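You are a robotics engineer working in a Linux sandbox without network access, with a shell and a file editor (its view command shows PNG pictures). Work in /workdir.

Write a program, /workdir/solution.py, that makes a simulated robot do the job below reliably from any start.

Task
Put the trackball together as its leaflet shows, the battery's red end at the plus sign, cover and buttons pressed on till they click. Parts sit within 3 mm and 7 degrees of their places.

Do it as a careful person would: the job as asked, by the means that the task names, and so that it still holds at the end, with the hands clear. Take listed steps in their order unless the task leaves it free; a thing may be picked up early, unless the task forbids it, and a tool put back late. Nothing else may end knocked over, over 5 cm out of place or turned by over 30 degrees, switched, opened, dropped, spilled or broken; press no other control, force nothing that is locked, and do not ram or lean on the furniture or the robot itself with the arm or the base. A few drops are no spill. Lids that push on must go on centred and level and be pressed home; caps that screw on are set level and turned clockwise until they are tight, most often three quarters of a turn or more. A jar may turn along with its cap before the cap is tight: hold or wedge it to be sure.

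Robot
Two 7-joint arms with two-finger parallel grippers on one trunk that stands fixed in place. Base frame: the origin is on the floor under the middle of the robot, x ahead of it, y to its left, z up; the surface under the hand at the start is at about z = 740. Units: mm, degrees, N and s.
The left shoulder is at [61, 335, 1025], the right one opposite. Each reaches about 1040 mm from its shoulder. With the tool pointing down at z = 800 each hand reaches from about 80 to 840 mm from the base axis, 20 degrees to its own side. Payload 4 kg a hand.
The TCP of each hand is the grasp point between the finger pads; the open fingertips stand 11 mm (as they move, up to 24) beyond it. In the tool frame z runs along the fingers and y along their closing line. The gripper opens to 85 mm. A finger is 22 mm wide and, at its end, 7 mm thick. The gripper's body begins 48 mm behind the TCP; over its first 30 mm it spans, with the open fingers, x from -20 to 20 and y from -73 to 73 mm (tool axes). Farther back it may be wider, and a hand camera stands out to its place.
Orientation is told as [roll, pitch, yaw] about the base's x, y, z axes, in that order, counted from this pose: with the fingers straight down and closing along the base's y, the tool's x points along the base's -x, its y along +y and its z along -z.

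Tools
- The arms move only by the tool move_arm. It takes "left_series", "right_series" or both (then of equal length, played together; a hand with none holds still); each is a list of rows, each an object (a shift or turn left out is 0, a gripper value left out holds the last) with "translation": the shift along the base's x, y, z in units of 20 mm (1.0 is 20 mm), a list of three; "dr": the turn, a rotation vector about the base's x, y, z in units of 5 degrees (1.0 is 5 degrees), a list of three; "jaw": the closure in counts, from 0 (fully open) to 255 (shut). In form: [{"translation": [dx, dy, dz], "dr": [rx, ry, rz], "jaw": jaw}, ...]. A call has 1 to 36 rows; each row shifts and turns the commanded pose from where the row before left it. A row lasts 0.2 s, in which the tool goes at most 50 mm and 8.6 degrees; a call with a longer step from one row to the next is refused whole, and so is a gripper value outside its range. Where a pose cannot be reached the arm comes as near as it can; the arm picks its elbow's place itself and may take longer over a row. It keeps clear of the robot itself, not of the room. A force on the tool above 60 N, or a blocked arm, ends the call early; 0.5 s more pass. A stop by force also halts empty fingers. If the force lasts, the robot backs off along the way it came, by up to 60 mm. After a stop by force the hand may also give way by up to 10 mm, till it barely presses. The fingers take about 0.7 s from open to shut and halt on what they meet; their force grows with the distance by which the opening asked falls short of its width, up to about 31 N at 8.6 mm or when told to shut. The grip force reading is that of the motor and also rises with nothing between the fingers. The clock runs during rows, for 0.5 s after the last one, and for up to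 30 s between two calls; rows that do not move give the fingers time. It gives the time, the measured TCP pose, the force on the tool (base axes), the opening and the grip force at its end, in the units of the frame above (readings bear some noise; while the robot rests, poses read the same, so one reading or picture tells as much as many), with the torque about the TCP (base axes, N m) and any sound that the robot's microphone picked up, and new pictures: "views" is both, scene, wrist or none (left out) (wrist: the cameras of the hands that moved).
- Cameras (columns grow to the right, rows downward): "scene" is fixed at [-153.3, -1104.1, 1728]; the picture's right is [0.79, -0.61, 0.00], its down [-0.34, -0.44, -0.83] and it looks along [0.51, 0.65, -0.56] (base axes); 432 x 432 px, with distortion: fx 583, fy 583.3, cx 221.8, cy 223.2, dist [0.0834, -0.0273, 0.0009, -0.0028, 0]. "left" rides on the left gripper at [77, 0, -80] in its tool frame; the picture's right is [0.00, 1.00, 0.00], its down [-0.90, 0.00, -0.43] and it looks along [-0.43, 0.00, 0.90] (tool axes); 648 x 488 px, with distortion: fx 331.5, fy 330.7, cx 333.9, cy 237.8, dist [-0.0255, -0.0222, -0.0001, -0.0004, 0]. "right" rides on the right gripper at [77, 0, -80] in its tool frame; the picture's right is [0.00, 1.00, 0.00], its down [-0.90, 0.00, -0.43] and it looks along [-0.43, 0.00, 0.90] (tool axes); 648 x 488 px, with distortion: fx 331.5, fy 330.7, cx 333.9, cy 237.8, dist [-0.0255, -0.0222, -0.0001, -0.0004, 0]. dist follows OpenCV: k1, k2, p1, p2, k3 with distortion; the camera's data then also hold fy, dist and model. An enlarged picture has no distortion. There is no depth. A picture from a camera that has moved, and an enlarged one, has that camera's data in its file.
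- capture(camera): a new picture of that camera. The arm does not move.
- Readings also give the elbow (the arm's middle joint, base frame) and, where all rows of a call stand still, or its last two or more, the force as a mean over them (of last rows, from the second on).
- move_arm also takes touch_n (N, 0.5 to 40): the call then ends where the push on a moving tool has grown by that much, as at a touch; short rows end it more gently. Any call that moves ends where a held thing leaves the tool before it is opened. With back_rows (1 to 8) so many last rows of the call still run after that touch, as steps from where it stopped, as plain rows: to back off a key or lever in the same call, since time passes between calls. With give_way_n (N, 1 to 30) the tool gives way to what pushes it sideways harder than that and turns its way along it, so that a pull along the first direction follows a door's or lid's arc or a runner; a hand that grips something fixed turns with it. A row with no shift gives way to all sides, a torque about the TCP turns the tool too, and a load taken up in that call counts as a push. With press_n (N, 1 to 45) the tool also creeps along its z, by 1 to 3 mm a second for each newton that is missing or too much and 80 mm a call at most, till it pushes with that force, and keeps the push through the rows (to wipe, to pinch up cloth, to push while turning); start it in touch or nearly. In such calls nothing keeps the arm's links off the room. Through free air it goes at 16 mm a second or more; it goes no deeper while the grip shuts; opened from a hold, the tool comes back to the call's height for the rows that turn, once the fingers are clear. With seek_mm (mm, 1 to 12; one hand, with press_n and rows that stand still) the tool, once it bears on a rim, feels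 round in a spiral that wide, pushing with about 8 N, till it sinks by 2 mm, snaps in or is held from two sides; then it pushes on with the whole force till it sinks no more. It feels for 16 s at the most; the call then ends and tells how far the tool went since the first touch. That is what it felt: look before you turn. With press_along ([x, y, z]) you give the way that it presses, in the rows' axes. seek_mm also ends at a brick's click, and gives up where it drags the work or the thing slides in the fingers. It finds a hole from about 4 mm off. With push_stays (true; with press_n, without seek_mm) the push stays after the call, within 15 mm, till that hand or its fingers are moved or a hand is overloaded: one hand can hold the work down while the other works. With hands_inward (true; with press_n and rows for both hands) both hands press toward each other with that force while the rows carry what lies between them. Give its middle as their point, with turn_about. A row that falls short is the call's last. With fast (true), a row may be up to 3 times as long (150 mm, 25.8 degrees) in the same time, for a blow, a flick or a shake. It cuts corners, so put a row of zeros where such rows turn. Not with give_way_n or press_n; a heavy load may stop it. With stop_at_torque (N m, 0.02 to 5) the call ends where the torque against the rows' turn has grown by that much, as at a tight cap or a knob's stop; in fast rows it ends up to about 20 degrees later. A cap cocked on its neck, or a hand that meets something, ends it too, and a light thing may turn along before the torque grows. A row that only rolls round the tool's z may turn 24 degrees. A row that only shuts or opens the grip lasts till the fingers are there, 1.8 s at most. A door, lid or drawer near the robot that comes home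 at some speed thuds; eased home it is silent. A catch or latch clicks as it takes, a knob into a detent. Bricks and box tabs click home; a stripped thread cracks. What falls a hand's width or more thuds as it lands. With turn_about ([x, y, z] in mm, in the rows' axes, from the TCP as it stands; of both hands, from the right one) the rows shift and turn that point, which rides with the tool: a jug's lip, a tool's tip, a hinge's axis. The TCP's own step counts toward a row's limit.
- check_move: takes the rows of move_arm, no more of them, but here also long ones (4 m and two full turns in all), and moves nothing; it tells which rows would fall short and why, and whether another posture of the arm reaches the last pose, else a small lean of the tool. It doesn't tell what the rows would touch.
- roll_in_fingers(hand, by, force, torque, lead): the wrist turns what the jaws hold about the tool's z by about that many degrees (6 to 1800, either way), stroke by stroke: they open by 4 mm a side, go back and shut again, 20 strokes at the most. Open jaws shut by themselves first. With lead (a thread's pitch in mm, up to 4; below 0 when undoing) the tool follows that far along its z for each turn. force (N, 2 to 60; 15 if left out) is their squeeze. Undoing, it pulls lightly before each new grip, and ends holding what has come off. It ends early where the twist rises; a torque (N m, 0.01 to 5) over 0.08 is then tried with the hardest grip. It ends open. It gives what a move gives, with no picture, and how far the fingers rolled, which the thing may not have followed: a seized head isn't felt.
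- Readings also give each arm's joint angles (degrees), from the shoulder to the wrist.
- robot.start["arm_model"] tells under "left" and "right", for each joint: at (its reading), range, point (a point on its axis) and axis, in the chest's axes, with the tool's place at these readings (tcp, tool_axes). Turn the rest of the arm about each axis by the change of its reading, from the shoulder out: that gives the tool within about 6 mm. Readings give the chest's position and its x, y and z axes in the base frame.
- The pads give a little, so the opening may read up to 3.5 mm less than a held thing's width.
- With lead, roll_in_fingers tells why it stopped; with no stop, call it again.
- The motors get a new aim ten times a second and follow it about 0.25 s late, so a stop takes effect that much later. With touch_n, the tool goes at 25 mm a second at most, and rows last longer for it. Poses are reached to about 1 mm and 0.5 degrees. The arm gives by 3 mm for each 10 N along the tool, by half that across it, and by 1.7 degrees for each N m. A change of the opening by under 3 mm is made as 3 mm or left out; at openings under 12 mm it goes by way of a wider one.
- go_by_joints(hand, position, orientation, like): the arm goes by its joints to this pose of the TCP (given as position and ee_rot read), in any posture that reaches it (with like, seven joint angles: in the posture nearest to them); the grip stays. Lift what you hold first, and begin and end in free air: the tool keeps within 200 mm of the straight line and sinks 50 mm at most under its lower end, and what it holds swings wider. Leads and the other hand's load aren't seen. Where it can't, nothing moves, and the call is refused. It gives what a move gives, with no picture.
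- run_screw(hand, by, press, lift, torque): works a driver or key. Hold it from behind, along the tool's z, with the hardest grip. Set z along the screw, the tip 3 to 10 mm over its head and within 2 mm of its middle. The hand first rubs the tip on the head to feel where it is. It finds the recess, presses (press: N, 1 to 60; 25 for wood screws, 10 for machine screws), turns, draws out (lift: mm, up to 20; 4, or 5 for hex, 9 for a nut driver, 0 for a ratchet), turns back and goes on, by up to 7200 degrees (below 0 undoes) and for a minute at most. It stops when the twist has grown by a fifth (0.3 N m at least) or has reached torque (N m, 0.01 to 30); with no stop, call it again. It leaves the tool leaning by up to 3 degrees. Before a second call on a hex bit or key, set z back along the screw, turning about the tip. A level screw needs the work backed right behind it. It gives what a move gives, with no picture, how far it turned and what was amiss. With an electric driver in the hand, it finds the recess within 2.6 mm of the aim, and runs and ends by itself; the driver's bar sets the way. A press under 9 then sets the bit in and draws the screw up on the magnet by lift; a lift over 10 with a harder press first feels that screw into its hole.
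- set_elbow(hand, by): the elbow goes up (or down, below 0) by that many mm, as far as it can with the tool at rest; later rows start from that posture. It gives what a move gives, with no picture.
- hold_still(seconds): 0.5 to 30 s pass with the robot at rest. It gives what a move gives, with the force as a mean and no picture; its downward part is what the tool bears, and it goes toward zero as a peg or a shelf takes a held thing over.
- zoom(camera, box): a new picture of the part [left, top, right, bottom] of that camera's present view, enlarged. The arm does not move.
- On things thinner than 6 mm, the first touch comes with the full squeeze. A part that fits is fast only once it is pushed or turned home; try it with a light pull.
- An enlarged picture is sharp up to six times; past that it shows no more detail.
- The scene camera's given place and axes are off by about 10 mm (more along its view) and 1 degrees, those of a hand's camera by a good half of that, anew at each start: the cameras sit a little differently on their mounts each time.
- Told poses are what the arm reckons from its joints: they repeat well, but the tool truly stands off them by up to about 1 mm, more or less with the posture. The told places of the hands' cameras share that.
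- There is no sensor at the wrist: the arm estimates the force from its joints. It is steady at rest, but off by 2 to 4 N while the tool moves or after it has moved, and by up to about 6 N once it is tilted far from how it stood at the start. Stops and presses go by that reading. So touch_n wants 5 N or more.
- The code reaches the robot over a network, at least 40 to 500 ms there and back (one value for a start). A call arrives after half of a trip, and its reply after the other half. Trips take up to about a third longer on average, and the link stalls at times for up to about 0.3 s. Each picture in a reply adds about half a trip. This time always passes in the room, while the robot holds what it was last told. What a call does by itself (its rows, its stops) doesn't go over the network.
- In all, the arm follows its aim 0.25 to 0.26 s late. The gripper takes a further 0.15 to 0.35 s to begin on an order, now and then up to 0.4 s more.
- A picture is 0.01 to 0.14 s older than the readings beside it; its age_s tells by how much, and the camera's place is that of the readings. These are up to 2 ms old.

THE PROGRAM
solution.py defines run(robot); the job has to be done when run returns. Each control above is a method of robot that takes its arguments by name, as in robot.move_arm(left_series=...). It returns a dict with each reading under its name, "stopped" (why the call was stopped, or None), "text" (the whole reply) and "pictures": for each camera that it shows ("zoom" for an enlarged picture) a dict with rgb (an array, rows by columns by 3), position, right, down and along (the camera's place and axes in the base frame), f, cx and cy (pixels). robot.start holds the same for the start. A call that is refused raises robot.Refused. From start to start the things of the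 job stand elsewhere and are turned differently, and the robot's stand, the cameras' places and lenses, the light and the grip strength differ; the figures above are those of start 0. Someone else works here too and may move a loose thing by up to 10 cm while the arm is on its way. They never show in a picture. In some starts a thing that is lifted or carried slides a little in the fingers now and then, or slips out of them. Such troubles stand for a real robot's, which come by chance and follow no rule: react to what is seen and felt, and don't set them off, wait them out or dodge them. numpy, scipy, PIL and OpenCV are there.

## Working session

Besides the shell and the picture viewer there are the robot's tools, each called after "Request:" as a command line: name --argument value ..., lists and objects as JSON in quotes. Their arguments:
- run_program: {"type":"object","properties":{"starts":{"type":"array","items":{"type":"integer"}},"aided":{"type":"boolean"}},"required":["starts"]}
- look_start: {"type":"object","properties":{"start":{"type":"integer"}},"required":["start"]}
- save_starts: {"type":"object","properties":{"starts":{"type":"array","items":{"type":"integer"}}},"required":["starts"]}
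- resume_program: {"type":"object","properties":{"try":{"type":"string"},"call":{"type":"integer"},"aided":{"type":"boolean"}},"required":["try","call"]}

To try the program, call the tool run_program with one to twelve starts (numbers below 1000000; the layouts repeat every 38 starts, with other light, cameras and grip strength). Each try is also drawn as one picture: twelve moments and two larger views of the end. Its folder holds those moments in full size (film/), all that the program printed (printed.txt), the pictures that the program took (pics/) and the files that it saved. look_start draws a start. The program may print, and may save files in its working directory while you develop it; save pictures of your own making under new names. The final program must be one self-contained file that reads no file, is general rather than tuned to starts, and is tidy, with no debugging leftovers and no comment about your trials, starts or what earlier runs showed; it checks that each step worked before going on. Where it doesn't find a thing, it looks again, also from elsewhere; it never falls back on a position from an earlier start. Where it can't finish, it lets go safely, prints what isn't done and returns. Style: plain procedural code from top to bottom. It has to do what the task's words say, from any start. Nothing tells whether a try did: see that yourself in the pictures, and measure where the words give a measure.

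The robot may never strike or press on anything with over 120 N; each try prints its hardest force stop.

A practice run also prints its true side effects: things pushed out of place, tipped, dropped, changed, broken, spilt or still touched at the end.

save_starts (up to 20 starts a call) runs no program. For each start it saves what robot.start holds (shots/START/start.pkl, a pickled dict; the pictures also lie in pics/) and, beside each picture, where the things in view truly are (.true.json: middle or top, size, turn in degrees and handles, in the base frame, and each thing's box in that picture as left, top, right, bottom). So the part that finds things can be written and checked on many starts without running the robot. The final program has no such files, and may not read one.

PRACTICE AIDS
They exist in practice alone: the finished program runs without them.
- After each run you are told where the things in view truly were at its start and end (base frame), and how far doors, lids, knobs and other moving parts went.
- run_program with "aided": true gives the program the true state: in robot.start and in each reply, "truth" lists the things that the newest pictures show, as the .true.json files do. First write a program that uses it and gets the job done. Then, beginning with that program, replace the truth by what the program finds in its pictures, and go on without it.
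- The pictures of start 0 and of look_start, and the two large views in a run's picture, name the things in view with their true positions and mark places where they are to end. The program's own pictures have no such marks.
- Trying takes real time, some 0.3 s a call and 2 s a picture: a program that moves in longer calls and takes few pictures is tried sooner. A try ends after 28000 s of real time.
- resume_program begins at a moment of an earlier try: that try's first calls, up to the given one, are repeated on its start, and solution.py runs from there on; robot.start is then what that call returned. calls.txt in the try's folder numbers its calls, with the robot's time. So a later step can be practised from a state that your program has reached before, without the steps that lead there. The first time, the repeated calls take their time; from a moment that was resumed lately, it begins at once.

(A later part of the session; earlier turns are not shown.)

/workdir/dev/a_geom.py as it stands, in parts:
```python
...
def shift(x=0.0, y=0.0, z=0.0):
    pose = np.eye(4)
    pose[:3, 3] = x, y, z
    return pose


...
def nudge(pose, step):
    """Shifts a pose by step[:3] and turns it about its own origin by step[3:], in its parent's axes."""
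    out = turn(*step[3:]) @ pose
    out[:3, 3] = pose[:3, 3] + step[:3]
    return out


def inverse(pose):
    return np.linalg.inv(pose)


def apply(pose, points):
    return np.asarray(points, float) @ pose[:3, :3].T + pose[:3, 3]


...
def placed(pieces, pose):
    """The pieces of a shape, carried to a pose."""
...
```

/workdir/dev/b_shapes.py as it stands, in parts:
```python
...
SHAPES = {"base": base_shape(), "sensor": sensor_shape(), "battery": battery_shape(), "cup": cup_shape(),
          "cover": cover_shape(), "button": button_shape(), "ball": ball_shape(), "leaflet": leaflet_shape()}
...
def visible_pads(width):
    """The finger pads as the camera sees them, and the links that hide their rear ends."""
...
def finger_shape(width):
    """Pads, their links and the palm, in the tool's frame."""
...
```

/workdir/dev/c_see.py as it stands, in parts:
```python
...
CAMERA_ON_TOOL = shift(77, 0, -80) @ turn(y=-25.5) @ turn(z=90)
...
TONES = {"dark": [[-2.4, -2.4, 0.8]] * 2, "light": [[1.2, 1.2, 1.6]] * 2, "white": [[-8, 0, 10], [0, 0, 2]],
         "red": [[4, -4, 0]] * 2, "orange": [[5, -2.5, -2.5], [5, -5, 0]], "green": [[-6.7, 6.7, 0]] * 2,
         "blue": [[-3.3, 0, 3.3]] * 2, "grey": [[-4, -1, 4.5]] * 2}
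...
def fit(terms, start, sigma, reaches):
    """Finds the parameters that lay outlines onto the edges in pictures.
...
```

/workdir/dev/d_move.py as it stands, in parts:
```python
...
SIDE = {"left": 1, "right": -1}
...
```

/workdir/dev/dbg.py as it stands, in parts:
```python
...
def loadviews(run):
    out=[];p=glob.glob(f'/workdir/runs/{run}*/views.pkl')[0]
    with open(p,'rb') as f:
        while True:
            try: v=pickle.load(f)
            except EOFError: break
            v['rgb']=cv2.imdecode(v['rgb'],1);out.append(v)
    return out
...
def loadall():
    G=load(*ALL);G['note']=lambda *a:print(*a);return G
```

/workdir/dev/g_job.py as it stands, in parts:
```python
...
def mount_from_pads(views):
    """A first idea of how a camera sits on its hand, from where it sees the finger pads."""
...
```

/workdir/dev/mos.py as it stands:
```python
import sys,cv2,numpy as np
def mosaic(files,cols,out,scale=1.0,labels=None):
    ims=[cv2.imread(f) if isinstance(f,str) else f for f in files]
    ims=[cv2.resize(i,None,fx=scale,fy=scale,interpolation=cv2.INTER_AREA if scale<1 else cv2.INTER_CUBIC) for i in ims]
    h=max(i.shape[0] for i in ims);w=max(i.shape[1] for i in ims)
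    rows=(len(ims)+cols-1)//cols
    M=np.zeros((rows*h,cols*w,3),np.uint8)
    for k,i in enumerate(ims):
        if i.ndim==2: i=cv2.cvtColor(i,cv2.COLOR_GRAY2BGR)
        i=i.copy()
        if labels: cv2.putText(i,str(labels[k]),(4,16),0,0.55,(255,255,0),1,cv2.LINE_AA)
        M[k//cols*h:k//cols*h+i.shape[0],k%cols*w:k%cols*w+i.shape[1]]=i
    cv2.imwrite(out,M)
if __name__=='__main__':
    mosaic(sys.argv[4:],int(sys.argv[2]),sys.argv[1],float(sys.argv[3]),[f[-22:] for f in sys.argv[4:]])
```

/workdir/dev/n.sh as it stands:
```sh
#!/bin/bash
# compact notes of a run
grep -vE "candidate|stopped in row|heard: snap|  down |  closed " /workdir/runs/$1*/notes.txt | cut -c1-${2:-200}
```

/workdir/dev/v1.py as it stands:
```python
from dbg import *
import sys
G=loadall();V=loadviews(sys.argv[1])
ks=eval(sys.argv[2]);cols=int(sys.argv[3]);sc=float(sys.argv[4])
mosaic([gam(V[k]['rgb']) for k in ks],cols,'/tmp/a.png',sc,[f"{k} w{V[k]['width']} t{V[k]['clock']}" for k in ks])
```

```bash
cd /workdir/dev; ./n.sh 021_start0 | head -60; echo; ./n.sh 021_start13 | sed -n 1,70p
```

```text
  51.5 v10 calibrate right [-0.02  9.47 -8.99  0.08 -0.6  -0.21] [0.63 0.99 0.58 1.   0.98 0.92 0.9 ] [1237.  430.  802.  479.]
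  72.5 v13 calibrate left [ 5.67 -1.3   1.05 -0.43 -0.33 -0.56] [0.71 0.81 0.96 0.93 0.94] [901. 250. 563. 295.]
  72.5 v13   base [-0.2  -0.02 -0.07  0.02  0.09  0.19] 0.76 816
  72.5 v13 base [655.08 -88.53 740.  ] -85.68 leaflet [[784. -92.]]
  72.5 v13    sensor [578.87 111.45 740.  ] 83.45 up [-0. -0.  1.]
  72.5 v13    battery [736.94  30.43 751.  ] -94.85 up [-0.  0.  1.]
  72.5 v13    cup [655.06 107.17 740.  ] 0.97 up [-0.  0.  1.]
  72.5 v13    cover [ 536.89 -265.68  740.  ] 94.03 up [ 0. -0.  1.]
  72.5 v13    button [ 594.91 -230.01  740.  ] 94.39 up [ 0. -0.  1.]
  72.5 v13    button [ 660.3  -212.82  747.  ] -0.48 up [-0. -0.  1.]
  72.5 v13    ball [ 724.81 -240.95  765.95] 0.00 up [0. 0. 1.]
  72.5 v13 PLAN sensor right 24 [83.45  0.   -0.  ] [-85.68  -0.     0.  ] [ 0.    0.   27.15] 1.33 None
  93.1 v14   track sensor 1 [-0.07 -0.63  0.3   0.62  0.88  0.34] 0.89 [ 0.14  0.05 -0.3  -0.62 -0.88 -0.15] 0.90
  95.0 v15   track sensor 1 [-0.61  0.24  0.83  0.35  0.04 -0.13] 0.93 [ 0.09  0.38 -0.83 -0.35 -0.04 -0.03] 0.94
  95.0 v15   track sensor 2 [-0.18 -0.89  1.74 -0.22  0.45 -0.01] 0.91 [ 0.38  0.47 -1.74  0.22 -0.45 -0.55] 0.83
  95.0 v15   pick at [578.61 111.07 740.  ] 82.93 open 38 [([579.0, 111.0, 745.0], -96.0, 0)]
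 105.9 v15   MISS right [ 28.44 -55.41  -0.1    0.02  -0.18  53.22] [24.  61.8 -7.2 48.6  6.7 70.  11.4]
 105.9 v15 SETBACK sensor
 129.7 v21   base [ 0.03 -0.03  0.    0.    0.13 -0.04] 0.75 799
 129.7 v21 base [655.07 -88.43 740.  ] -85.74 leaflet [[788. -92.]]
 129.7 v21    sensor [635.75 -11.72 740.  ] 4.37 up [-0.  0.  1.]
 129.7 v21    battery [736.75  30.39 751.  ] -94.43 up [-0.  0.  1.]
 129.7 v21    cup [654.96 107.16 740.  ] -0.69 up [-0.  0.  1.]
 129.7 v21    cover [ 536.83 -265.64  740.  ] 94.10 up [ 0. -0.  1.]
 129.7 v21    button [ 594.72 -229.87  740.  ] 94.57 up [ 0. -0.  1.]
 129.7 v21    button [ 659.87 -212.51  747.  ] -0.67 up [-0. -0.  1.]
 129.7 v21    ball [ 727.79 -243.27  765.95] 0.00 up [0. 0. 1.]
 129.7 v21 PLAN sensor
 129.7 v21 SETBACK sensor
 161.9 v27   base [ 0.    0.02  0.1   0.02  0.1  -0.06] 0.74 793
 161.9 v27 base [654.91 -88.37 740.  ] -85.77 leaflet [[786. -92.]]
 161.9 v27    sensor [635.63 -11.75 740.  ] 4.41 up [-0.  0.  1.]
 161.9 v27    battery [736.76  30.38 751.  ] -94.83 up [-0. -0.  1.]
 161.9 v27    cup [654.89 107.08 740.  ] 0.87 up [-0.  0.  1.]
 161.9 v27    cover [ 536.75 -265.56  740.  ] 94.06 up [ 0. -0.  1.]
 161.9 v27    button [ 594.59 -229.84  740.  ] 94.47 up [ 0. -0.  1.]
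 161.9 v27    button [ 659.93 -212.48  747.  ] -0.40 up [-0. -0.  1.]
 161.9 v27    ball [ 727.89 -243.4   765.95] 0.00 up [0. 0. 1.]
 161.9 v27 PLAN sensor
 161.9 v27 SETBACK sensor
 193.9 v33   base [ 0.04 -0.01 -0.08 -0.    0.1  -0.03] 0.74 783
 193.9 v33 base [655.11 -88.38 740.  ] -85.68 leaflet [[788. -92.]]
 193.9 v33    sensor [635.79 -11.69 740.  ] 4.26 up [-0.  0.  1.]
 193.9 v33    battery [736.93  30.54 751.  ] -94.40 up [-0.  0.  1.]
 193.9 v33    cup [655.05 107.24 740.  ] -1.15 up [-0.  0.  1.]
 193.9 v33    cover [ 536.86 -265.7   740.  ] 94.02 up [ 0. -0.  1.]
 193.9 v33    button [ 594.78 -229.93  740.  ] 94.38 up [ 0. -0.  1.]
 193.9 v33    button [ 660.16 -212.67  747.  ] -0.88 up [-0. -0.  1.]
 193.9 v33    ball [ 727.46 -242.93  765.95] 0.00 up [0. 0. 1.]
 193.9 v33 PLAN sensor
 193.9 v33 SETBACK sensor
 227.1 v39   base [ 0.03  0.01  0.03  0.01  0.09 -0.06] 0.72 769
 227.1 v39 base [655.   -88.49 740.  ] -85.70 leaflet [[788. -92.]]
 227.1 v39    sensor [635.69 -11.83 740.  ] 4.32 up [-0.  0.  1.]
 227.1 v39    battery [736.79  30.37 751.  ] -94.64 up [-0. -0.  1.]
 227.1 v39    cup [654.9  107.08 740.  ] -1.34 up [-0.  0.  1.]
 227.1 v39    cover [ 536.86 -265.68  740.  ] 94.04 up [ 0. -0.  1.]
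 227.1 v39    button [ 594.68 -229.95  740.  ] 94.49 up [ 0. -0.  1.]
 227.1 v39    button [ 660.23 -212.65  747.  ] -0.55 up [-0. -0.  1.]
 227.1 v39    ball [ 728.18 -243.65  765.95] 0.00 up [0. 0. 1.]

  38.6 v9 calibrate right [  7.15  -5.71 -10.84   0.29  -0.52  -0.38] [0.69 0.69 0.92 0.93 0.79] [784. 294. 559. 306.]
  60.0 v13 calibrate left [ 3.36  1.39 -0.71 -0.58 -0.39 -0.74] [0.72 0.86 0.65 0.96 0.94 0.88 0.89] [1141.  393.  704.  479.]
  60.0 v13   base [ 1.03  0.31 -0.23  0.    0.09  0.2 ] 0.65 596
  60.0 v13 base [703.7   40.05 740.  ] 1.86 leaflet [[786.  44.]]
  60.0 v13    sensor [598.86 265.11 740.  ] 41.90 up [-0. -0.  1.]
  60.0 v13    battery [682.11 176.97 747.  ] 169.47 up [0. 0. 1.]
  60.0 v13    cup [574.97 138.1  740.  ] -1.15 up [0. 0. 1.]
  60.0 v13    cover [ 576.14 -149.06  740.  ] 40.75 up [0. 0. 1.]
  60.0 v13    button [578.91  -4.35 740.  ] 77.89 up [ 0. -0.  1.]
  60.0 v13    button [642.09 -73.91 747.  ] 165.69 up [-0.  0.  1.]
  60.0 v13    ball [ 728.01 -109.46  765.95] 0.00 up [0. 0. 1.]
  60.0 v13 PLAN sensor left 24 [41.9  0.  -0. ] [-178.14    0.      0.  ] [ 0.    0.   27.15] 1.35 None
  71.0 v14   track sensor 1 [ 0.05 -0.45  0.85 -0.08  0.52 -0.42] 0.94 [ 0.14  0.07 -0.85  0.08 -0.52 -0.03] 0.95
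  72.8 v15   track sensor 1 [ 0.74  0.53 -0.61  0.61 -0.07  0.14] 0.89 [-0.22 -0.24  0.61 -0.61  0.07 -0.03] 0.89
  72.8 v15   track sensor 2 [-0.61 -0.37  1.05  0.23  0.4  -0.04] 0.92 [ 0.21  0.1  -1.04 -0.23 -0.4   0.04] 0.91
  72.8 v15   pick at [599.16 264.75 740.  ] 41.55 open 38 [([599.0, 266.0, 745.0], 42.0, 0)]
  84.0 v16   held [-0.74 -0.37 -0.84 -0.05 -1.06 -0.52] 0.86 (0, 0, 0) ERR [-0.51 -1.    1.22] tilt true 1 est 1.6
  84.0 v17   base [-0.95 -0.3   0.53 -0.04 -0.03 -0.42] 0.81 132
  85.9 v18   held [ 0.19 -0.05 -0.17 -0.03  0.36  0.  ] 0.81 (0, 0, 0) ERR [ 0.5  -0.87  1.36] tilt true 1 est 0.5
  85.9 v19   base [-0.17 -0.49  0.46 -0.01 -0.04  0.35] 0.76 106
  88.7 v19   lowered [ 0.47 -0.82 12.56 -0.19 -0.04 -0.02] fall 4.00 [-1.2 -0.7 -0.9]
  90.0 v20   held [-0.09  0.03  0.11 -0.03 -0.16  0.04] 0.83 (0, 0, 0) ERR [-0.32 -0.56  0.74] tilt true 0 est 0.3
  90.0 v21   base [ 0.24  0.7   0.46 -0.03 -0.02 -0.25] 0.82 133
  91.8 v22   held [ 0.03 -0.07 -0.01 -0.08  0.07 -0.06] 0.83 (0, 0, 0) ERR [ 0.47 -0.87  0.7 ] tilt true 1 est 0.5
  91.8 v23   base [-0.28 -0.4   0.5  -0.01 -0.03  0.22] 0.72 103
  94.6 v23   lowered [ 0.62 -0.95 12.02 -0.04  0.14 -0.07] fall 4.00 [-2.3 -0.4  1.4]
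  95.9 v24   held [ 0.03  0.08 -0.08 -0.03 -0.15  0.07] 0.81 (0, 0, 0) ERR [-0.04 -0.91  1.65] tilt true 0 est 0.3
  95.9 v25   base [ 0.31  0.27  0.53 -0.03 -0.03 -0.26] 0.84 137
  97.8 v26   held [-0.21 -0.    0.28 -0.06  0.04 -0.05] 0.83 (0, 0, 0) ERR [-0.64 -0.8   0.6 ] tilt true 1 est 0.3
  97.8 v27   base [-0.36 -0.25  0.51 -0.01 -0.03  0.25] 0.75 106
 101.0 v27   lowered [ 0.32 -0.54 11.62  0.16  0.23 -0.08] fall 4.00 [ 0.4 -1.6  1.6]
 102.3 v28   held [ 0.15  0.   -0.21 -0.   -0.04  0.05] 0.87 (0, 0, 0) ERR [-0.23 -0.98  0.93] tilt true 1 est 0.1
 102.3 v29   base [ 0.53  0.18  0.52 -0.03 -0.03 -0.27] 0.81 132
 104.3 v30   held [-0.12 -0.    0.16 -0.05 -0.03 -0.05] 0.85 (0, 0, 0) ERR [-0.07 -0.87  1.07] tilt true 1 est 0.5
 104.3 v31   base [-0.53  0.01  0.47 -0.01 -0.03  0.21] 0.82 115
 107.1 v31   lowered [ 0.61 -0.11 11.99  0.06 -0.01 -0.05] fall 4.00 [-0.4 -1.1  1. ]
 108.4 v32   held [ 0.13  0.02 -0.17  0.03  0.02  0.16] 0.85 (0, 0, 0) ERR [ 0.54 -0.51  0.97] tilt true 1 est 0.1
 108.4 v33   base [ 0.21  0.14  0.53 -0.03 -0.04 -0.14] 0.80 129
 110.2 v34   held [-0.23 -0.08  0.3  -0.01 -0.15  0.04] 0.83 (0, 0, 0) ERR [ 0.13 -0.52  0.36] tilt true 1 est 0.2
 110.2 v35   base [-0.25 -0.43  0.5  -0.01 -0.03  0.23] 0.82 117
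 113.8 v35   lowered [-0.32 -0.46  7.87 -0.21 -0.23  0.04] fall 4.00 [-1.  -3.1  1.4]
 113.8 v35   set down [510.  80. 740.]
 117.7 v36   held [ 0.21 -0.02 -0.21  0.04  0.15 -0.07] 0.87 (0, 0, 0) ERR [ 0.18 -1.37  0.05] tilt true 1 est 0.3
 122.2 v36     [move_arm] ['heard: thud']
 123.9 v36 SETBACK sensor
 123.9 v36 PLAN sensor left 24 [-149.89    0.14    0.12] [-178.23   -0.      0.  ] [ 0.    0.   27.15] 1.35 None
 125.5 v37   track sensor 1 [ 0.71 -0.79  0.    0.06  0.06 -0.2 ] 0.00 [-0.03 -0.02 -0.55 -0.02  0.12  0.  ] 0.01
 125.5 v37 SETBACK sensor
 150.1 v43   base [-0.03 -0.03  0.03  0.03  0.11  0.03] 0.66 611
 150.1 v43 base [703.75  39.78 740.  ] 1.90 leaflet [[788.  50.]]
 150.1 v43    battery [682.28 176.72 747.  ] 169.19 up [0. 0. 1.]
 150.1 v43    cup [574.96 137.82 740.  ] -0.96 up [0. 0. 1.]
 150.1 v43    cover [ 576.09 -149.23  740.  ] 40.85 up [0. 0. 1.]
 150.1 v43    button [578.89  -4.53 740.  ] 77.88 up [-0. -0.  1.]
 150.1 v43    button [642.06 -74.2  747.  ] 165.45 up [-0. -0.  1.]
 150.1 v43    ball [ 727.87 -109.7   765.95] 0.00 up [0. 0. 1.]
 150.1 v43 SETBACK sensor
 202.1 v59   base [ 0.02 -0.02  0.02  0.05  0.07  0.03] 0.62 1358
 202.1 v59 base [702.84  39.82 740.  ] 1.81 leaflet [[788.  52.]]
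 202.1 v59    battery [681.83 176.84 747.  ] 168.94 up [ 0. -0.  1.]
 202.1 v59    cup [574.91 137.79 740.  ] -1.73 up [0. 0. 1.]
 202.1 v59    cover [ 575.54 -148.71  740.  ] 41.09 up [ 0. -0.  1.]
 202.1 v59    button [578.87  -4.71 740.  ] 78.03 up [ 0. -0.  1.]
 202.1 v59    button [641.84 -74.1  747.  ] 165.65 up [ 0. -0.  1.]
 202.1 v59    ball [ 727.77 -109.6   765.95] 0.00 up [0. 0. 1.]
 202.1 v59 SETBACK sensor
 263.2 v75   base [ 0.03  0.   -0.03  0.04  0.16  0.02] 0.64 1404
 263.2 v75 base [703.    39.77 740.  ] 1.73 leaflet [[788.  52.]]
 263.2 v75    battery [681.99 176.7  747.  ] 168.44 up [ 0. -0.  1.]
 263.2 v75    cup [574.73 137.71 740.  ] -0.65 up [-0.  0.  1.]
```

```bash
cd /workdir/runs; grep -v candidate 021_start0/notes.txt | sed -n 16,26p | cut -c1-400; grep -v candidate 021_start13/notes.txt | sed -n 17,42p | cut -c1-300; sed -n 1,400p 021_start0/calls.txt | sed -n 30,48p | cut -c1-200; cd ../dev; python3 v1.py 021_start0 "[14,15,16,17,18,20]" 3 0.85
```

```text
  95.0 v15   pick at [578.61 111.07 740.  ] 82.93 open 38 [([579.0, 111.0, 745.0], -96.0, 0)]
  98.6 v15   down [-0.45  0.46 -0.26 -0.03  0.24  0.27]
 100.1 v15   closed 24.00
 105.9 v15     [move_arm] ['stopped in row 19 (right hand): the held thing left the tool; the commanded pose is now the measured one']
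 105.9 v15   MISS right [ 28.44 -55.41  -0.1    0.02  -0.18  53.22] [24.  61.8 -7.2 48.6  6.7 70.  11.4]
 105.9 v15 SETBACK sensor
 129.7 v21   base [ 0.03 -0.03  0.    0.    0.13 -0.04] 0.75 799
 129.7 v21 base [655.07 -88.43 740.  ] -85.74 leaflet [[788. -92.]]
 129.7 v21    sensor [635.75 -11.72 740.  ] 4.37 up [-0.  0.  1.]
 129.7 v21    battery [736.75  30.39 751.  ] -94.43 up [-0.  0.  1.]
 129.7 v21    cup [654.96 107.16 740.  ] -0.69 up [-0.  0.  1.]
  76.5 v15   down [-0.46 -0.64 -0.62  0.18  0.26  0.01]
  78.2 v15   closed 24.00
  84.0 v16   held [-0.74 -0.37 -0.84 -0.05 -1.06 -0.52] 0.86 (0, 0, 0) ERR [-0.51 -1.    1.22] tilt true 1 est 1.6
  84.0 v17   base [-0.95 -0.3   0.53 -0.04 -0.03 -0.42] 0.81 132
  85.9 v18   held [ 0.19 -0.05 -0.17 -0.03  0.36  0.  ] 0.81 (0, 0, 0) ERR [ 0.5  -0.87  1.36] tilt true 1 est 0.5
  85.9 v19   base [-0.17 -0.49  0.46 -0.01 -0.04  0.35] 0.76 106
  88.7 v19     [move_arm] ["stopped in row 2 (left hand): the force on the tool changed by as much as was asked; the commanded pose now lies on the row's line, as far along as the tool got"]
  88.7 v19   lowered [ 0.47 -0.82 12.56 -0.19 -0.04 -0.02] fall 4.00 [-1.2 -0.7 -0.9]
  90.0 v20   held [-0.09  0.03  0.11 -0.03 -0.16  0.04] 0.83 (0, 0, 0) ERR [-0.32 -0.56  0.74] tilt true 0 est 0.3
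  90.0 v21   base [ 0.24  0.7   0.46 -0.03 -0.02 -0.25] 0.82 133
  91.8 v22   held [ 0.03 -0.07 -0.01 -0.08  0.07 -0.06] 0.83 (0, 0, 0) ERR [ 0.47 -0.87  0.7 ] tilt true 1 est 0.5
  91.8 v23   base [-0.28 -0.4   0.5  -0.01 -0.03  0.22] 0.72 103
  94.6 v23     [move_arm] ["stopped in row 2 (left hand): the force on the tool changed by as much as was asked; the commanded pose now lies on the row's line, as far along as the tool got"]
  94.6 v23   lowered [ 0.62 -0.95 12.02 -0.04  0.14 -0.07] fall 4.00 [-2.3 -0.4  1.4]
  95.9 v24   held [ 0.03  0.08 -0.08 -0.03 -0.15  0.07] 0.81 (0, 0, 0) ERR [-0.04 -0.91  1.65] tilt true 0 est 0.3
  95.9 v25   base [ 0.31  0.27  0.53 -0.03 -0.03 -0.26] 0.84 137
  97.8 v26   held [-0.21 -0.    0.28 -0.06  0.04 -0.05] 0.83 (0, 0, 0) ERR [-0.64 -0.8   0.6 ] tilt true 1 est 0.3
  97.8 v27   base [-0.36 -0.25  0.51 -0.01 -0.03  0.25] 0.75 106
 101.0 v27     [move_arm] ["stopped in row 2 (left hand): the force on the tool changed by as much as was asked; the commanded pose now lies on the row's line, as far along as the tool got"]
 101.0 v27   lowered [ 0.32 -0.54 11.62  0.16  0.23 -0.08] fall 4.00 [ 0.4 -1.6  1.6]
 102.3 v28   held [ 0.15  0.   -0.21 -0.   -0.04  0.05] 0.87 (0, 0, 0) ERR [-0.23 -0.98  0.93] tilt true 1 est 0.1
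 102.3 v29   base [ 0.53  0.18  0.52 -0.03 -0.03 -0.27] 0.81 132
 104.3 v30   held [-0.12 -0.    0.16 -0.05 -0.03 -0.05] 0.85 (0, 0, 0) ERR [-0.07 -0.87  1.07] tilt true 1 est 0.5
 104.3 v31   base [-0.53  0.01  0.47 -0.01 -0.03  0.21] 0.82 115
 107.1 v31     [move_arm] ["stopped in row 2 (left hand): the force on the tool changed by as much as was asked; the commanded pose now lies on the row's line, as far along as the tool got"]
 107.1 v31   lowered [ 0.61 -0.11 11.99  0.06 -0.01 -0.05] fall 4.00 [-0.4 -1.1  1. ]
30 72.7 s capture
31 84.1 s move_arm
32 92.1 s move_arm
33 93.1 s move_arm
34 93.3 s zoom
35 95.0 s move_arm
36 95.2 s zoom
37 97.1 s move_arm
38 98.6 s move_arm
39 100.1 s move_arm
40 101.6 s move_arm
41 105.9 s move_arm
42 111.2 s move_arm
43 111.4 s capture
44 113.8 s move_arm
45 114.0 s capture
46 116.2 s move_arm
47 116.4 s capture
48 121.2 s move_arm
```

View /tmp/a.png

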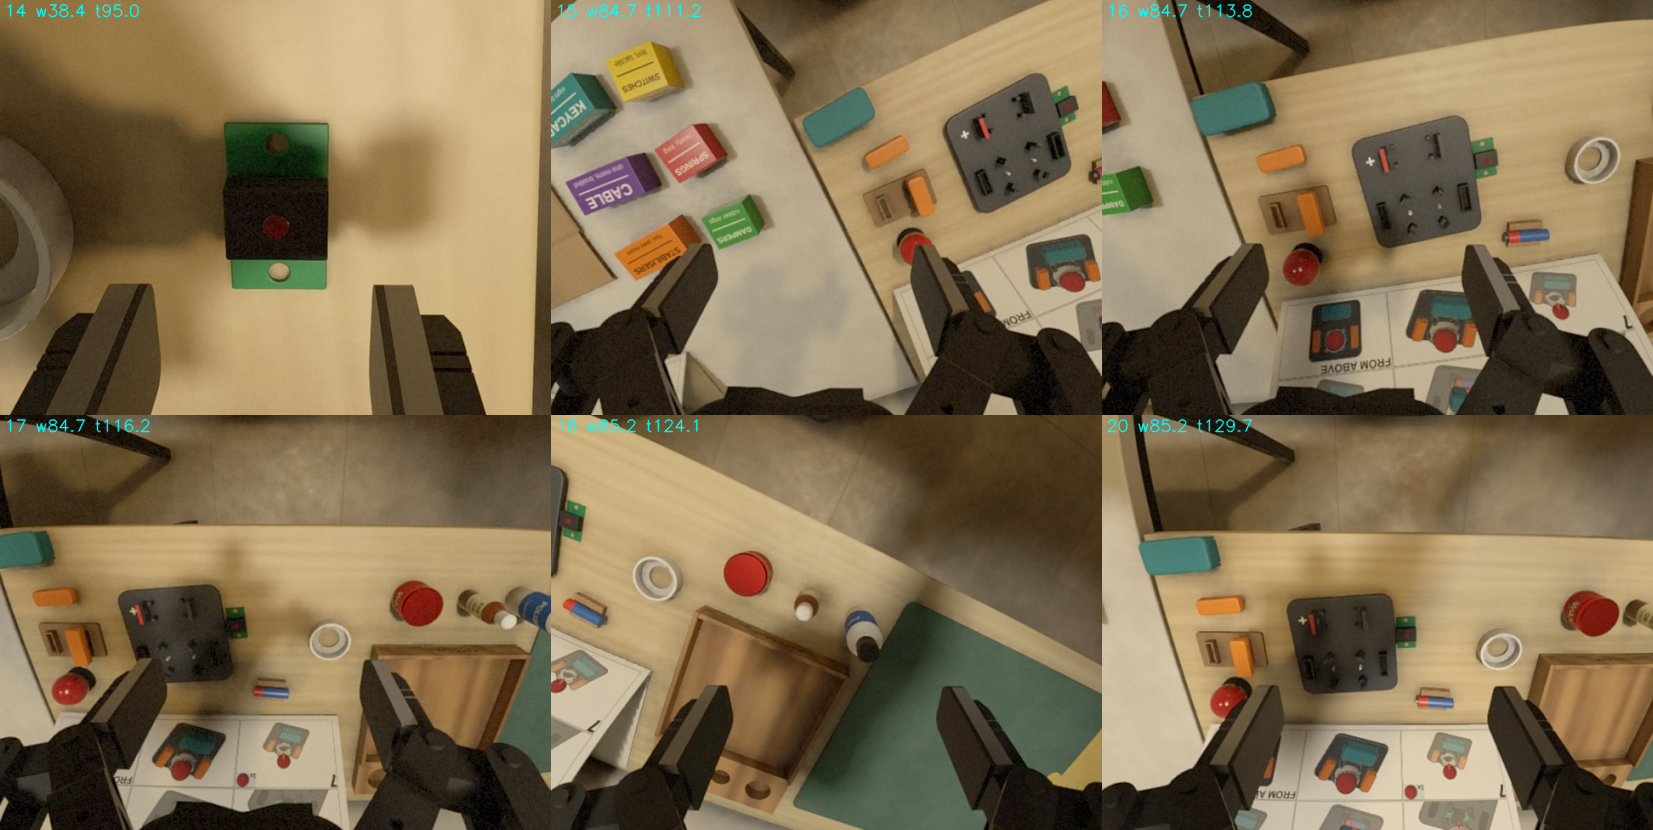

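```bash
cd /workdir/runs; f(){ grep -vE "candidate|  down |  base \[|     press|    (sensor|battery|cup|cover|button|ball) \[" $1/notes.txt | sed 's/the commanded pose.*//; s/the force on the tool changed by as much as was asked/TOUCH/' | awk -v a=$2 -v b=$3 '$1>=a && $1<=b' | cut -c1-190; }; f 021_start10 120 142; echo; f 021_start10 330 600; echo ----; f 021_start5 60 86; f 021_start5 300 460
```

```text
 127.0 v33   inspect sensor 0.80 [[0.24 0.16]] ERR [ 0.45  0.04 -0.07] tilt true 0 est 0.1
 127.0 v33 PLAN battery left 14 [119.66  -0.     0.  ] [-91.98  -0.     0.  ] [ 0.    0.   20.49] 0.40 None
 130.6 v34   track battery 1 [ 0.25 -0.76  0.9  -0.6  -0.33 -0.89] 0.97 [-0.11  0.15 -0.9   0.6   0.33 -0.01] 0.98
 132.9 v35   track battery 1 [-0.39  0.38  0.85 -0.66 -0.36 -0.05] 0.94 [-0.25  0.41 -0.85  0.66  0.36 -0.06] 0.92
 132.9 v35   track battery 2 [ 0.74 -1.08  2.2  -1.23 -0.68  0.2 ] 0.93 [ 0.25 -0.27  1.8   1.23  0.68 -0.23] 0.80
 132.9 v35   pick at [633.12 203.97 751.  ] 118.62 open 28 [([632.0, 205.0, 747.0], 119.0, 0)]
 138.9 v35   closed 12.80
 140.6 v35     [move_arm] ['stopped in row 4 (left hand): the held thing left the tool; 
 140.6 v35 SETBACK battery

 334.8 v70   held [-0.58  0.05  1.75  0.07  0.3  -0.3 ] 0.85 (0, 0, 0) ERR [0.34 0.52 0.62] tilt true 3 est 0.6
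 337.6 v72   held [ 1.11 -0.26 -1.37  0.06  1.47 -0.19] 0.71 (6, 6, 25) ERR [-0.16  2.4  -0.12] tilt true 3 est 1.2
 341.8 v73     [move_arm] ['heard: snap', "stopped in row 3 (left hand): TOUCH; 
 341.8 v73   lowered [-0.38  0.14  3.88  0.43 -0.01 -0.05] fall 0.00 [ 0.3  0.2 -1.7]
 353.2 v75   inspect button 0.98 [[94.71  1.6 ] [ 1.08  1.6 ]] ERR [ 0.19  0.4  -0.22] tilt true 0 est 1.3
 353.2 v75 PLAN button right 52 [ 61.15 -42.     0.  ] [-92.13  48.     0.  ] [-5.89 -0.   26.5 ] 13.52 None
 370.5 v76   track button 1 [-1.64 -0.31 -0.59 -2.14  1.34  0.28] 0.85 [ 0.09  0.13  0.59  2.14 -1.33 -0.06] 0.81
 373.0 v77   track button 1 [ 0.07 -0.24  0.6  -0.1   0.13  0.29] 0.98 [ 0.44  0.86 -0.59  0.11 -0.13 -0.14] 0.94
 373.0 v77   track button 2 [-0.73 -1.   -0.25 -3.43  1.9   0.15] 0.97 [ 0.55  1.    0.25  3.43 -1.89  0.1 ] 0.84
 373.0 v77   pick at [ 605.28 -133.37  749.85] -28.23 open 66 [([654.0, 141.0, 763.0], 87.0, 0), ([601.0, -143.0, 750.0], 20.0, 90)]
 378.5 v77 SETBACK button
 411.3 v83 base [631.22  94.39 740.  ] -91.86 leaflet [[746.  54.]]
 411.3 v83 PLAN button right 52 [-118.75   42.     -0.  ] [ 88.14 -48.    -0.  ] [ 5.89 -0.   26.5 ] 15.43 None
 426.7 v84   track button 1 [ 0.   -0.24 -0.31 -4.23  0.88 -0.13] 0.97 [-0.02  0.31  0.31  4.23 -0.87  0.26] 0.86
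 429.1 v85   track button 1 [-0.2  -0.6   1.44 -4.54  1.63 -0.05] 0.84 [-0.04  0.19 -1.44  4.54 -1.6   0.55] 0.67
 429.1 v85   track button 2 [ 0.07 -0.09  0.37 -4.2   1.8  -0.47] 0.95 [ 0.09  0.32 -0.37  4.19 -1.82 -0.06] 0.76
 429.1 v85   pick at [ 606.36 -133.72  749.85] -28.64 open 66 [([654.0, 141.0, 763.0], 87.0, 0), ([601.0, -143.0, 750.0], 20.0, 90)]
 435.7 v85   closed 51.80
 445.2 v86   held [ 0.18  0.54 -0.07 -0.08 -6.55  0.23] 0.73 (6, 0, -12) ERR [-0.55 -0.04  0.51] tilt true 0 est 6.4
 448.8 v88   held [-0.72 -0.21  1.98  0.07  4.35 -0.37] 0.74 (0, 0, 0) ERR [-0.09  2.42 -0.03] tilt true 7 est 4.3
 452.9 v89     [move_arm] ["stopped in row 3 (right hand): TOUCH; 
 452.9 v89   lowered [-0.08  0.41  6.99 -0.05 -0.03  0.04] fall 0.00 [-1.8 -2.6 -0.1]
 454.4 v90   held [-1.26 -0.06  1.5  -0.02 -0.42  0.15] 0.78 (0, 0, 0) ERR [ 0.04  4.05 -0.73] tilt true 2 est 0.5
 457.2 v92   held [ 0.13  0.01 -1.51  0.07 -4.77 -0.25] 0.78 (0, 0, 0) ERR [-0.24  2.02 -0.2 ] tilt true 3 est 4.8
 461.0 v93     [move_arm] ["stopped in row 3 (right hand): TOUCH; 
 461.0 v93   lowered [ 0.15 -0.27  8.58  0.37 -0.13  0.04] fall 0.00 [-1.6 -2.2  0.7]
 462.5 v94   held [ 2.39  0.29 -3.51  0.13 -1.38 -0.48] 0.92 (0, 0, 0) ERR [-0.84 -2.42  1.33] tilt true 8 est 1.3
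 465.2 v96   held [-0.28 -0.01  1.29 -0.17  3.22  0.81] 0.74 (0, 0, 0) ERR [-0.41 -0.75  0.9 ] tilt true 9 est 3.5
 469.1 v97     [move_arm] ["stopped in row 3 (right hand): TOUCH; 
 469.1 v97   lowered [ 0.93 -0.1   8.45  0.03 -0.18  0.07] fall 0.00 [-1.4 -2.   0.5]
 470.6 v98   held [ 0.53  0.04 -0.95  0.01  0.47 -0.12] 0.75 (0, 0, 0) ERR [-0.63 -1.04  0.74] tilt true 6 est 0.5
 473.4 v100   held [ 0.41 -0.19  0.82 -0.02  4.19  0.06] 0.76 (0, 0, 0) ERR [-0.77 -0.69 -0.44] tilt true 5 est 4.4
 477.4 v101     [move_arm] ["stopped in row 3 (right hand): TOUCH; 
 477.4 v101   lowered [-0.81  1.2   8.14  0.37 -0.17  0.16] fall 0.00 [-1.9 -2.6  0.2]
 479.1 v102   held [-1.63  0.09  0.89 -0.04 -5.54  0.24] 0.84 (0, 0, -12) ERR [-0.9   0.73  0.61] tilt true 1 est 5.4
 482.0 v104   held [ 0.04 -0.08  0.05  0.04  0.87 -0.34] 0.78 (0, 0, 0) ERR [-0.53  0.83  0.  ] tilt true 7 est 1.3
 485.9 v105     [move_arm] ["stopped in row 2 (right hand): TOUCH; 
 485.9 v105   lowered [ 0.58 -0.68  8.62 -0.04  0.01 -0.04] fall 0.00 [-1.2 -2.   0.4]
 485.9 v105   set down [530. -30. 740.]
 488.9 v106   held [ 2.85  0.4   2.53 -0.07  4.52  0.42] 0.73 (0, 0, 0) ERR [-0.96 -0.65 -0.53] tilt true 7 est 4.3
 497.1 v106 SETBACK button
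 497.1 v106 PLAN button left 20 [59.55 -0.1  -0.16] [175.99  -0.     0.  ] [ 0.    0.   38.34] 2.40 None
 502.1 v106   MISS right [-163.7  -432.59   65.82   46.    -43.78  144.09] [  7.1  70.9 -52.2  22.5   5.8 117.4 -67.7]
 503.4 v106   MISS right [-163.6  -431.49   43.82   44.07  -44.5   144.83] [  5.7  70.1 -61.4  23.1  12.5 117.5 -71. ]
 504.8 v106   MISS right [-162.4  -430.39   21.42   42.45  -45.61  145.3 ] [  5.3  67.5 -58.7  23.4   8.8 117.4 -71.3]
 523.9 v107   track button 1 [ 1.64 -0.73  1.74  1.08 -1.28 -0.02] 1.00 [-0.51 -0.28 -1.03 -1.08  1.46  0.12] 1.00
 526.2 v108   track button 1 [-0.07 -0.08  1.75 -0.16  0.43  0.13] 1.00 [ 0.33  0.63 -1.75  0.16 -0.43  0.04] 1.00
 526.2 v108   track button 2 [-0.12 -0.6   1.6  -0.05 -0.23 -0.16] 1.00 [ 0.09  0.43 -1.6   0.05  0.23 -0.04] 0.96
 526.2 v108   pick at [531.58 -29.94 740.  ] 59.63 open 34 [([654.0, 141.0, 763.0], 87.0, 0), ([532.0, -29.0, 751.0], 150.0, 0)]
 532.4 v108   closed 19.80
 538.2 v109   held [ 0.44 -0.14 -1.85 -0.03 -1.29  0.46] 1.00 (0, 0, 0) ERR [ 1.55 -0.02  1.69] tilt true 0 est 1.4
 541.0 v111   held [ 0.04 -0.16 -0.18 -0.02 -0.01  0.21] 0.98 (0, 0, 0) ERR [ 1.42 -0.23  1.51] tilt true 1 est 0.1
 545.6 v112   lowered [ 0.91  0.    7.29 -0.31 -0.24  0.21] fall 5.50 [ 1.7 -1.1 -1.2]
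 547.1 v113   held [ 0.23  0.1  -0.18  0.02  0.28 -0.04] 0.98 (0, 0, 0) ERR [1.41 0.18 1.51] tilt true 1 est 0.3
 547.1 v114   set down [530. -20. 740.]
 553.3 v115   held [-0.23  0.13  0.38 -0.    0.38 -0.43] 1.00 (0, 0, 0) ERR [-0.55 -1.    1.67] tilt true 1 est 0.2
 557.3 v115     [move_arm] ["stopped in row 4 (left hand): TOUCH; 
 560.8 v115 SETBACK button
 560.8 v115 PLAN button left 20 [30.07  0.17 -0.07] [178.02  -0.     0.  ] [ 0.    0.   38.34] 2.40 None
 563.7 v116   track button 1 [ 0.82 -0.2  -0.19 -0.39 -1.9   0.19] 1.00 [-0.62  0.27 -1.18  0.53  1.8   0.1 ] 1.00
 566.0 v117   track button 1 [ 0.7   0.46  0.52  1.5  -0.36 -0.43] 0.99 [ 0.32 -0.24 -0.52 -1.5   0.37 -0.02] 0.99
 566.0 v117   track button 2 [-0.81 -0.52  1.64 -0.41 -0.28  0.32] 0.96 [ 0.26  0.44 -1.64  0.41  0.28  0.04] 0.91
 566.0 v117   pick at [530.5  -19.41 740.  ] 30.25 open 34 [([654.0, 141.0, 763.0], 87.0, 0), ([530.0, -19.0, 751.0], 120.0, 0)]
 572.3 v117   closed 19.80
 578.9 v118   held [ 0.89 -0.22  0.71 -0.13 -0.5   0.81] 0.95 (0, 0, 0) ERR [0.81 0.35 1.6 ] tilt true 1 est 0.5
 581.5 v120   held [ 0.17 -0.02 -0.21 -0.    0.16 -0.11] 0.95 (0, 0, 0) ERR [0.95 0.21 2.57] tilt true 1 est 0.4
 585.0 v121   lowered [ 0.57 -0.25  6.47 -0.09 -0.18 -0.27] fall 5.50 [ 2.3 -1.4 -0.3]
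 593.3 v123   inspect button 0.94 [[ 0.84  6.12] [94.26  6.12]] ERR [ 0.72 -1.2  -0.17] tilt true 0 est 6.1
----
  62.8 v14 calibrate left [ 4.71  3.83 -3.04  0.81 -0.16  0.35] [0.55 1.   0.65 0.93 0.89 0.8  0.87] [1180.  294.  789.  377.]
  62.8 v14 base [545.25 133.37 740.  ] -97.75 leaflet [[690.  90.]]
  62.8 v14 PLAN sensor left 24 [130.39   0.     0.01] [-97.75  -0.     0.  ] [ 0.    0.   27.15] 1.33 None
  71.8 v15   track sensor 1 [ 0.65 -0.79 -0.21 -0.51 -0.71  0.85] 0.85 [ 0.   -0.03  0.21  0.51  0.71  0.06] 0.81
  74.0 v16   track sensor 1 [-0.41  0.07  1.35 -0.04 -0.22  0.1 ] 0.85 [-0.5   0.58 -1.35  0.04  0.22  0.  ] 0.84
  74.0 v16   track sensor 2 [ 0.76 -0.84  1.94 -0.3  -0.32 -0.01] 0.86 [-0.03  0.22 -1.94  0.3   0.32 -0.22] 0.73
  74.0 v16   pick at [585.17 314.26 740.  ] 131.19 open 38 [([585.0, 314.0, 745.0], 131.0, 0)]
  79.8 v16   closed 24.00
  84.8 v16     [move_arm] ['stopped in row 13 (left hand): the held thing left the tool; 
  84.8 v16   MISS left [ -5.06 -54.34  -0.8    0.26   0.61  38.21] [ 39.1  50.6  42.5  87.1 -38.8  57.4 -29.7]
  84.8 v16 SETBACK sensor
 305.9 v62   closed 19.90
 309.5 v63   held [-0.09  0.46 -1.66  0.18 -2.14  1.02] 0.96 (0, 0, 0) ERR [ 2.07 -0.1   2.63] tilt true 0 est 2.4
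 312.1 v65   held [ 1.31  0.02 -1.63  0.07  2.06 -0.15] 0.94 (0, 0, 0) ERR [2.42 0.11 4.22] tilt true 2 est 1.9
 312.1 v66   set down [470.  10. 740.]
 317.2 v67   held [-1.21 -0.04  1.09 -0.01 -0.86 -0.44] 0.85 (0, 0, 0) ERR [-1.04 -0.78  3.15] tilt true 1 est 0.8
 320.9 v67     [move_arm] ["stopped in row 3 (left hand): TOUCH; 
 324.4 v67 SETBACK button
 324.4 v67 PLAN button left 20 [59.6  -0.14  0.01] [172.31  -0.     0.  ] [ 0.    0.   38.34] 2.40 None
 329.8 v68   track button 1 [ 0.64 -0.07 -1.33 -0.18 -0.3   0.48] 1.00 [-0.05  0.09 -1.91  0.05  0.36 -0.03] 1.00
 332.0 v69   track button 1 [ 0.43  0.53  1.61  0.59 -1.4   0.06] 1.00 [-0.2   0.32 -1.61 -0.59  1.4   0.09] 0.88
 332.0 v69   track button 2 [-0.38 -0.8   2.43  0.2   0.03 -0.12] 0.99 [ 0.37  0.5  -2.43 -0.2  -0.03 -0.02] 0.88
 332.0 v69   pick at [471.14  10.61 740.  ] 60.07 open 34 [([471.0, 10.0, 751.0], 150.0, 0), ([560.0, -45.0, 757.0], -114.0, 0)]
 338.0 v69   closed 19.90
 343.6 v70   held [-0.36  0.58 -2.13  0.21 -3.17  0.1 ] 0.83 (0, 0, 0) ERR [0.79 0.11 1.72] tilt true 1 est 3.0
 343.6 v71   set down [470.34  10.04 743.24]
 348.7 v72   held [ 0.82  0.1   2.14  0.    2.14 -0.69] 0.86 (0, 0, 0) ERR [-0.38 -0.79  2.66] tilt true 3 est 1.7
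 356.8 v72 SETBACK button
 356.8 v72 PLAN button left 20 [59.49  0.18  0.08] [172.18  -0.    -0.  ] [ 0.    0.   38.34] 2.40 None
 361.9 v73   track button 1 [ 0.19  0.05 -1.5   0.48 -0.26 -0.52] 1.00 [ 0.06 -0.07 -1.93 -0.36  0.1  -0.  ] 1.00
 364.2 v74   track button 1 [-0.06  0.54  1.6   0.67 -0.92  0.13] 1.00 [-0.04  0.28 -1.6  -0.67  0.92  0.07] 0.88
 364.2 v74   track button 2 [-0.44 -0.39  2.02  1.23  0.93 -0.18] 0.98 [ 0.65  0.08 -2.02 -1.24 -0.93 -0.11] 0.87
 364.2 v74   pick at [470.93  10.18 740.  ] 58.88 open 34 [([471.0, 10.0, 751.0], 149.0, 0), ([560.0, -45.0, 757.0], -114.0, 0)]
 370.1 v74   closed 19.90
 375.6 v75   held [-0.19  0.56 -1.88  0.2  -3.09  0.25] 0.84 (0, 0, 0) ERR [ 0.62 -0.3   1.37] tilt true 0 est 2.9
 378.1 v77   held [ 1.13  0.   -1.22  0.06  1.2   0.31] 0.76 (0, 0, 0) ERR [ 1.76 -0.68  2.65] tilt true 3 est 1.0
 378.1 v78   set down [470.57   9.69 743.44]
 383.3 v79   held [-0.55 -0.01  0.38  0.07  0.08 -0.86] 0.87 (0, 0, 0) ERR [-0.77 -0.79  2.97] tilt true 2 est 0.1
 387.4 v79     [move_arm] ["stopped in row 4 (left hand): TOUCH; 
 390.7 v79 SETBACK button
 390.7 v79 PLAN button left 20 [59.56  0.08  0.09] [172.45  -0.    -0.  ] [ 0.    0.   38.34] 2.40 None
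 396.0 v80   track button 1 [ 0.08 -0.17 -1.35  0.17 -0.64 -0.3 ] 1.00 [-0.12 -0.01 -1.92 -0.14  0.51 -0.03] 1.00
 398.2 v81   track button 1 [ 0.27  0.42  1.75  0.73 -0.78  0.16] 1.00 [ 0.05  0.31 -1.75 -0.73  0.78  0.05] 0.88
 398.2 v81   track button 2 [-0.14 -0.63  2.14  0.34 -0.75 -0.14] 1.00 [ 0.08  0.44 -2.14 -0.34  0.75  0.01] 0.88
 398.2 v81   pick at [471.52  10.39 740.  ] 59.31 open 34 [([472.0, 10.0, 751.0], 149.0, 0), ([560.0, -45.0, 757.0], -114.0, 0)]
 404.1 v81   closed 19.90
 410.3 v82   held [-0.19  0.61 -2.23  0.17 -3.08 -0.11] 0.87 (0, 0, 0) ERR [ 0.43 -0.27  1.37] tilt true 1 est 3.1
 410.3 v83   set down [471.28  10.04 743.27]
 415.9 v84   held [ 0.17  0.03 -0.47  0.05  0.74 -0.3 ] 0.87 (0, 0, 0) ERR [-1.3   0.35  1.92] tilt true 3 est 0.7
 423.7 v84 SETBACK button
 423.7 v84 PLAN button right 20 [-120.51   -0.21   -0.3 ] [-7.84 -0.   -0.  ] [ 0.    0.   38.34] 2.40 None
 438.3 v85   track button 1 [ 1.35  1.22 -2.84 -1.55  0.23 -0.01] 1.00 [ 0.09  0.43 -0.76  1.58 -0.59 -0.01] 1.00
 440.5 v86   track button 1 [ 0.01 -0.76  0.65 -0.7   0.17  0.17] 1.00 [-0.12 -0.06 -0.65  0.7  -0.17  0.03] 1.00
 440.5 v86   track button 2 [ 0.88  0.72  1.78 -0.31 -1.6  -0.2 ] 1.00 [-0.81 -0.3  -1.78  0.31  1.6  -0.08] 0.89
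 440.5 v86   pick at [472.68  10.67 740.  ] 59.38 open 34 [([472.0, 9.0, 751.0], 149.0, 0), ([560.0, -45.0, 757.0], -114.0, 0)]
 446.4 v86   closed 19.90
 452.1 v87   held [-0.23  0.63 -0.88  0.19 -1.44 -1.02] 0.97 (0, 0, 0) ERR [-0.85  1.59  1.4 ] tilt true 1 est 1.7
 454.7 v89   held [ 0.28  0.17 -0.2   0.08  0.34 -0.04] 0.96 (0, 0, 0) ERR [-1.22  2.15  1.47] tilt true 2 est 0.2
 458.1 v90   lowered [-0.78 -0.23  5.57 -0.17 -0.18 -0.01] fall 5.50 [0.1 0.2 0.4]
```

```bash
cd /workdir/dev; cat > w5.py <<'E'
from dbg import *
import sys,re
G=loadall();globals().update({k:v for k,v in G.items() if k[0]!='_'})
def calviews(run):
    V=loadviews(run);L=open(glob.glob(f'/workdir/runs/{run}*/notes.txt')[0]).read()
    n=max(int(m) for m in re.findall(r'v(\d+) calibrate',L))
    return V,n,L
def cal(views,mount,base,pads=False,shape=None):
    terms=[(view,shape or SHAPES['base'],lambda p,view=view:(view['tool']@nudge(CAMERA_ON_TOOL,p[:6]),nudge(base,np.r_[p[6:8],0,0,0,p[8]])),placed(finger_shape(85),view['tool'])) for view in views]
    if pads:
        for view in views:
            pd,links=visible_pads(round(view['width'],1));terms.append((view,pd,lambda p:(nudge(CAMERA_ON_TOOL,p[:6]),shift()),links))
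    p,cov,c=fit(terms,np.r_[mount,0,0,0],[5,5,5,1,1,1,5,5,3],[4,4,2,2,1,1,1])
    return p[:6],c[:,1].sum()/c[:,0].sum()
def tip(m): return apply(inverse(nudge(CAMERA_ON_TOOL,m)),[0,0,5])
if __name__=='__main__':
  for run in sys.argv[1:]:
    V,n,L=calviews(run)
    for h in SIDE:
        views=[v for v in V[:n] if v['hand']==h];m0=V[n]['mounts'][h];base=V[n]['base']
        mp=mount_from_pads([v for v in V if v['hand']==h and v['width']>80][:10]);out=[]
        for t in ([[-2.4,-2.4,.8]]*2,[[-4,-1,4.5]]*2):
            TONES['grey']=t;m,sh=cal(views,m0,base);out+=[tip(m)-tip(mp),m[3:],round(sh,2)]
        print(run,h[0],*out,flush=True)
E
OMP_NUM_THREADS=1 python3 w5.py 020_start1 020_start2 021_start0 021_start5 > /tmp/p1.txt & OMP_NUM_THREADS=1 python3 w5.py 021_start6 021_start10 021_start13 > /tmp/p2.txt; wait; cat /tmp/p1.txt /tmp/p2.txt
```

```text
020_start1 l [1.15 0.08 1.75] [-0.7  -0.33 -0.23] 0.94 [0.67 0.06 3.17] [-0.49 -0.41 -0.31] 0.89
020_start1 r [ 0.42 -0.25  1.36] [-0.54 -0.24 -0.11] 0.92 [ 0.41 -0.16  2.37] [-0.54 -0.34 -0.07] 0.92
020_start2 l [-0.14 -0.1   1.87] [-0.11  0.33 -0.69] 0.93 [-0.07  0.01  2.83] [-0.13  0.24 -0.69] 0.9
020_start2 r [-0.44  0.31  0.73] [ 0.18 -0.81  0.27] 0.92 [-0.54  0.37  1.62] [ 0.22 -0.88  0.3 ] 0.93
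021_start0 l [0.08 0.45 2.03] [-0.44 -0.24 -0.65] 0.92 [-0.03  0.53  2.96] [-0.43 -0.33 -0.56] 0.84
021_start0 r [-0.26 -0.16  2.2 ] [ 0.06 -0.53 -0.29] 0.91 [-0.34 -0.14  3.38] [ 0.08 -0.61 -0.21] 0.85
021_start5 l [-0.68 -0.08  2.23] [0.78 0.04 0.39] 0.89 [-0.82  0.32  3.8 ] [ 0.83 -0.18  0.38] 0.82
021_start5 r [-0.4   0.38  1.27] [ 0.05 -0.04  0.05] 0.92 [-0.54  0.51  2.19] [ 0.1  -0.09  0.13] 0.95
021_start6 l [-0.37  0.19  1.33] [ 0.05 -0.43  0.12] 0.91 [-0.33  0.32  2.22] [ 0.06 -0.54  0.19] 0.87
021_start6 r [-0.05  0.02  2.21] [-0.07 -0.33 -0.24] 0.89 [-0.05  0.87  3.12] [-0.09 -0.75 -0.38] 0.87
021_start10 l [0.07 0.05 1.56] [ 0.25  0.19 -0.13] 0.9 [0.09 0.16 2.52] [ 0.25  0.12 -0.11] 0.88
021_start10 r [-0.04 -0.25  2.13] [-0.62 -0.41  0.36] 0.9 [-0.36  0.19  3.43] [-0.47 -0.66  0.32] 0.85
021_start13 l [0.81 0.62 0.47] [-0.53 -0.29 -0.81] 0.9 [0.89 0.76 1.28] [-0.58 -0.39 -0.74] 0.85
021_start13 r [0.15 0.43 2.23] [ 0.07 -0.4  -0.36] 0.87 [-0.3   0.82  3.77] [ 0.3  -0.56 -0.37] 0.79
```

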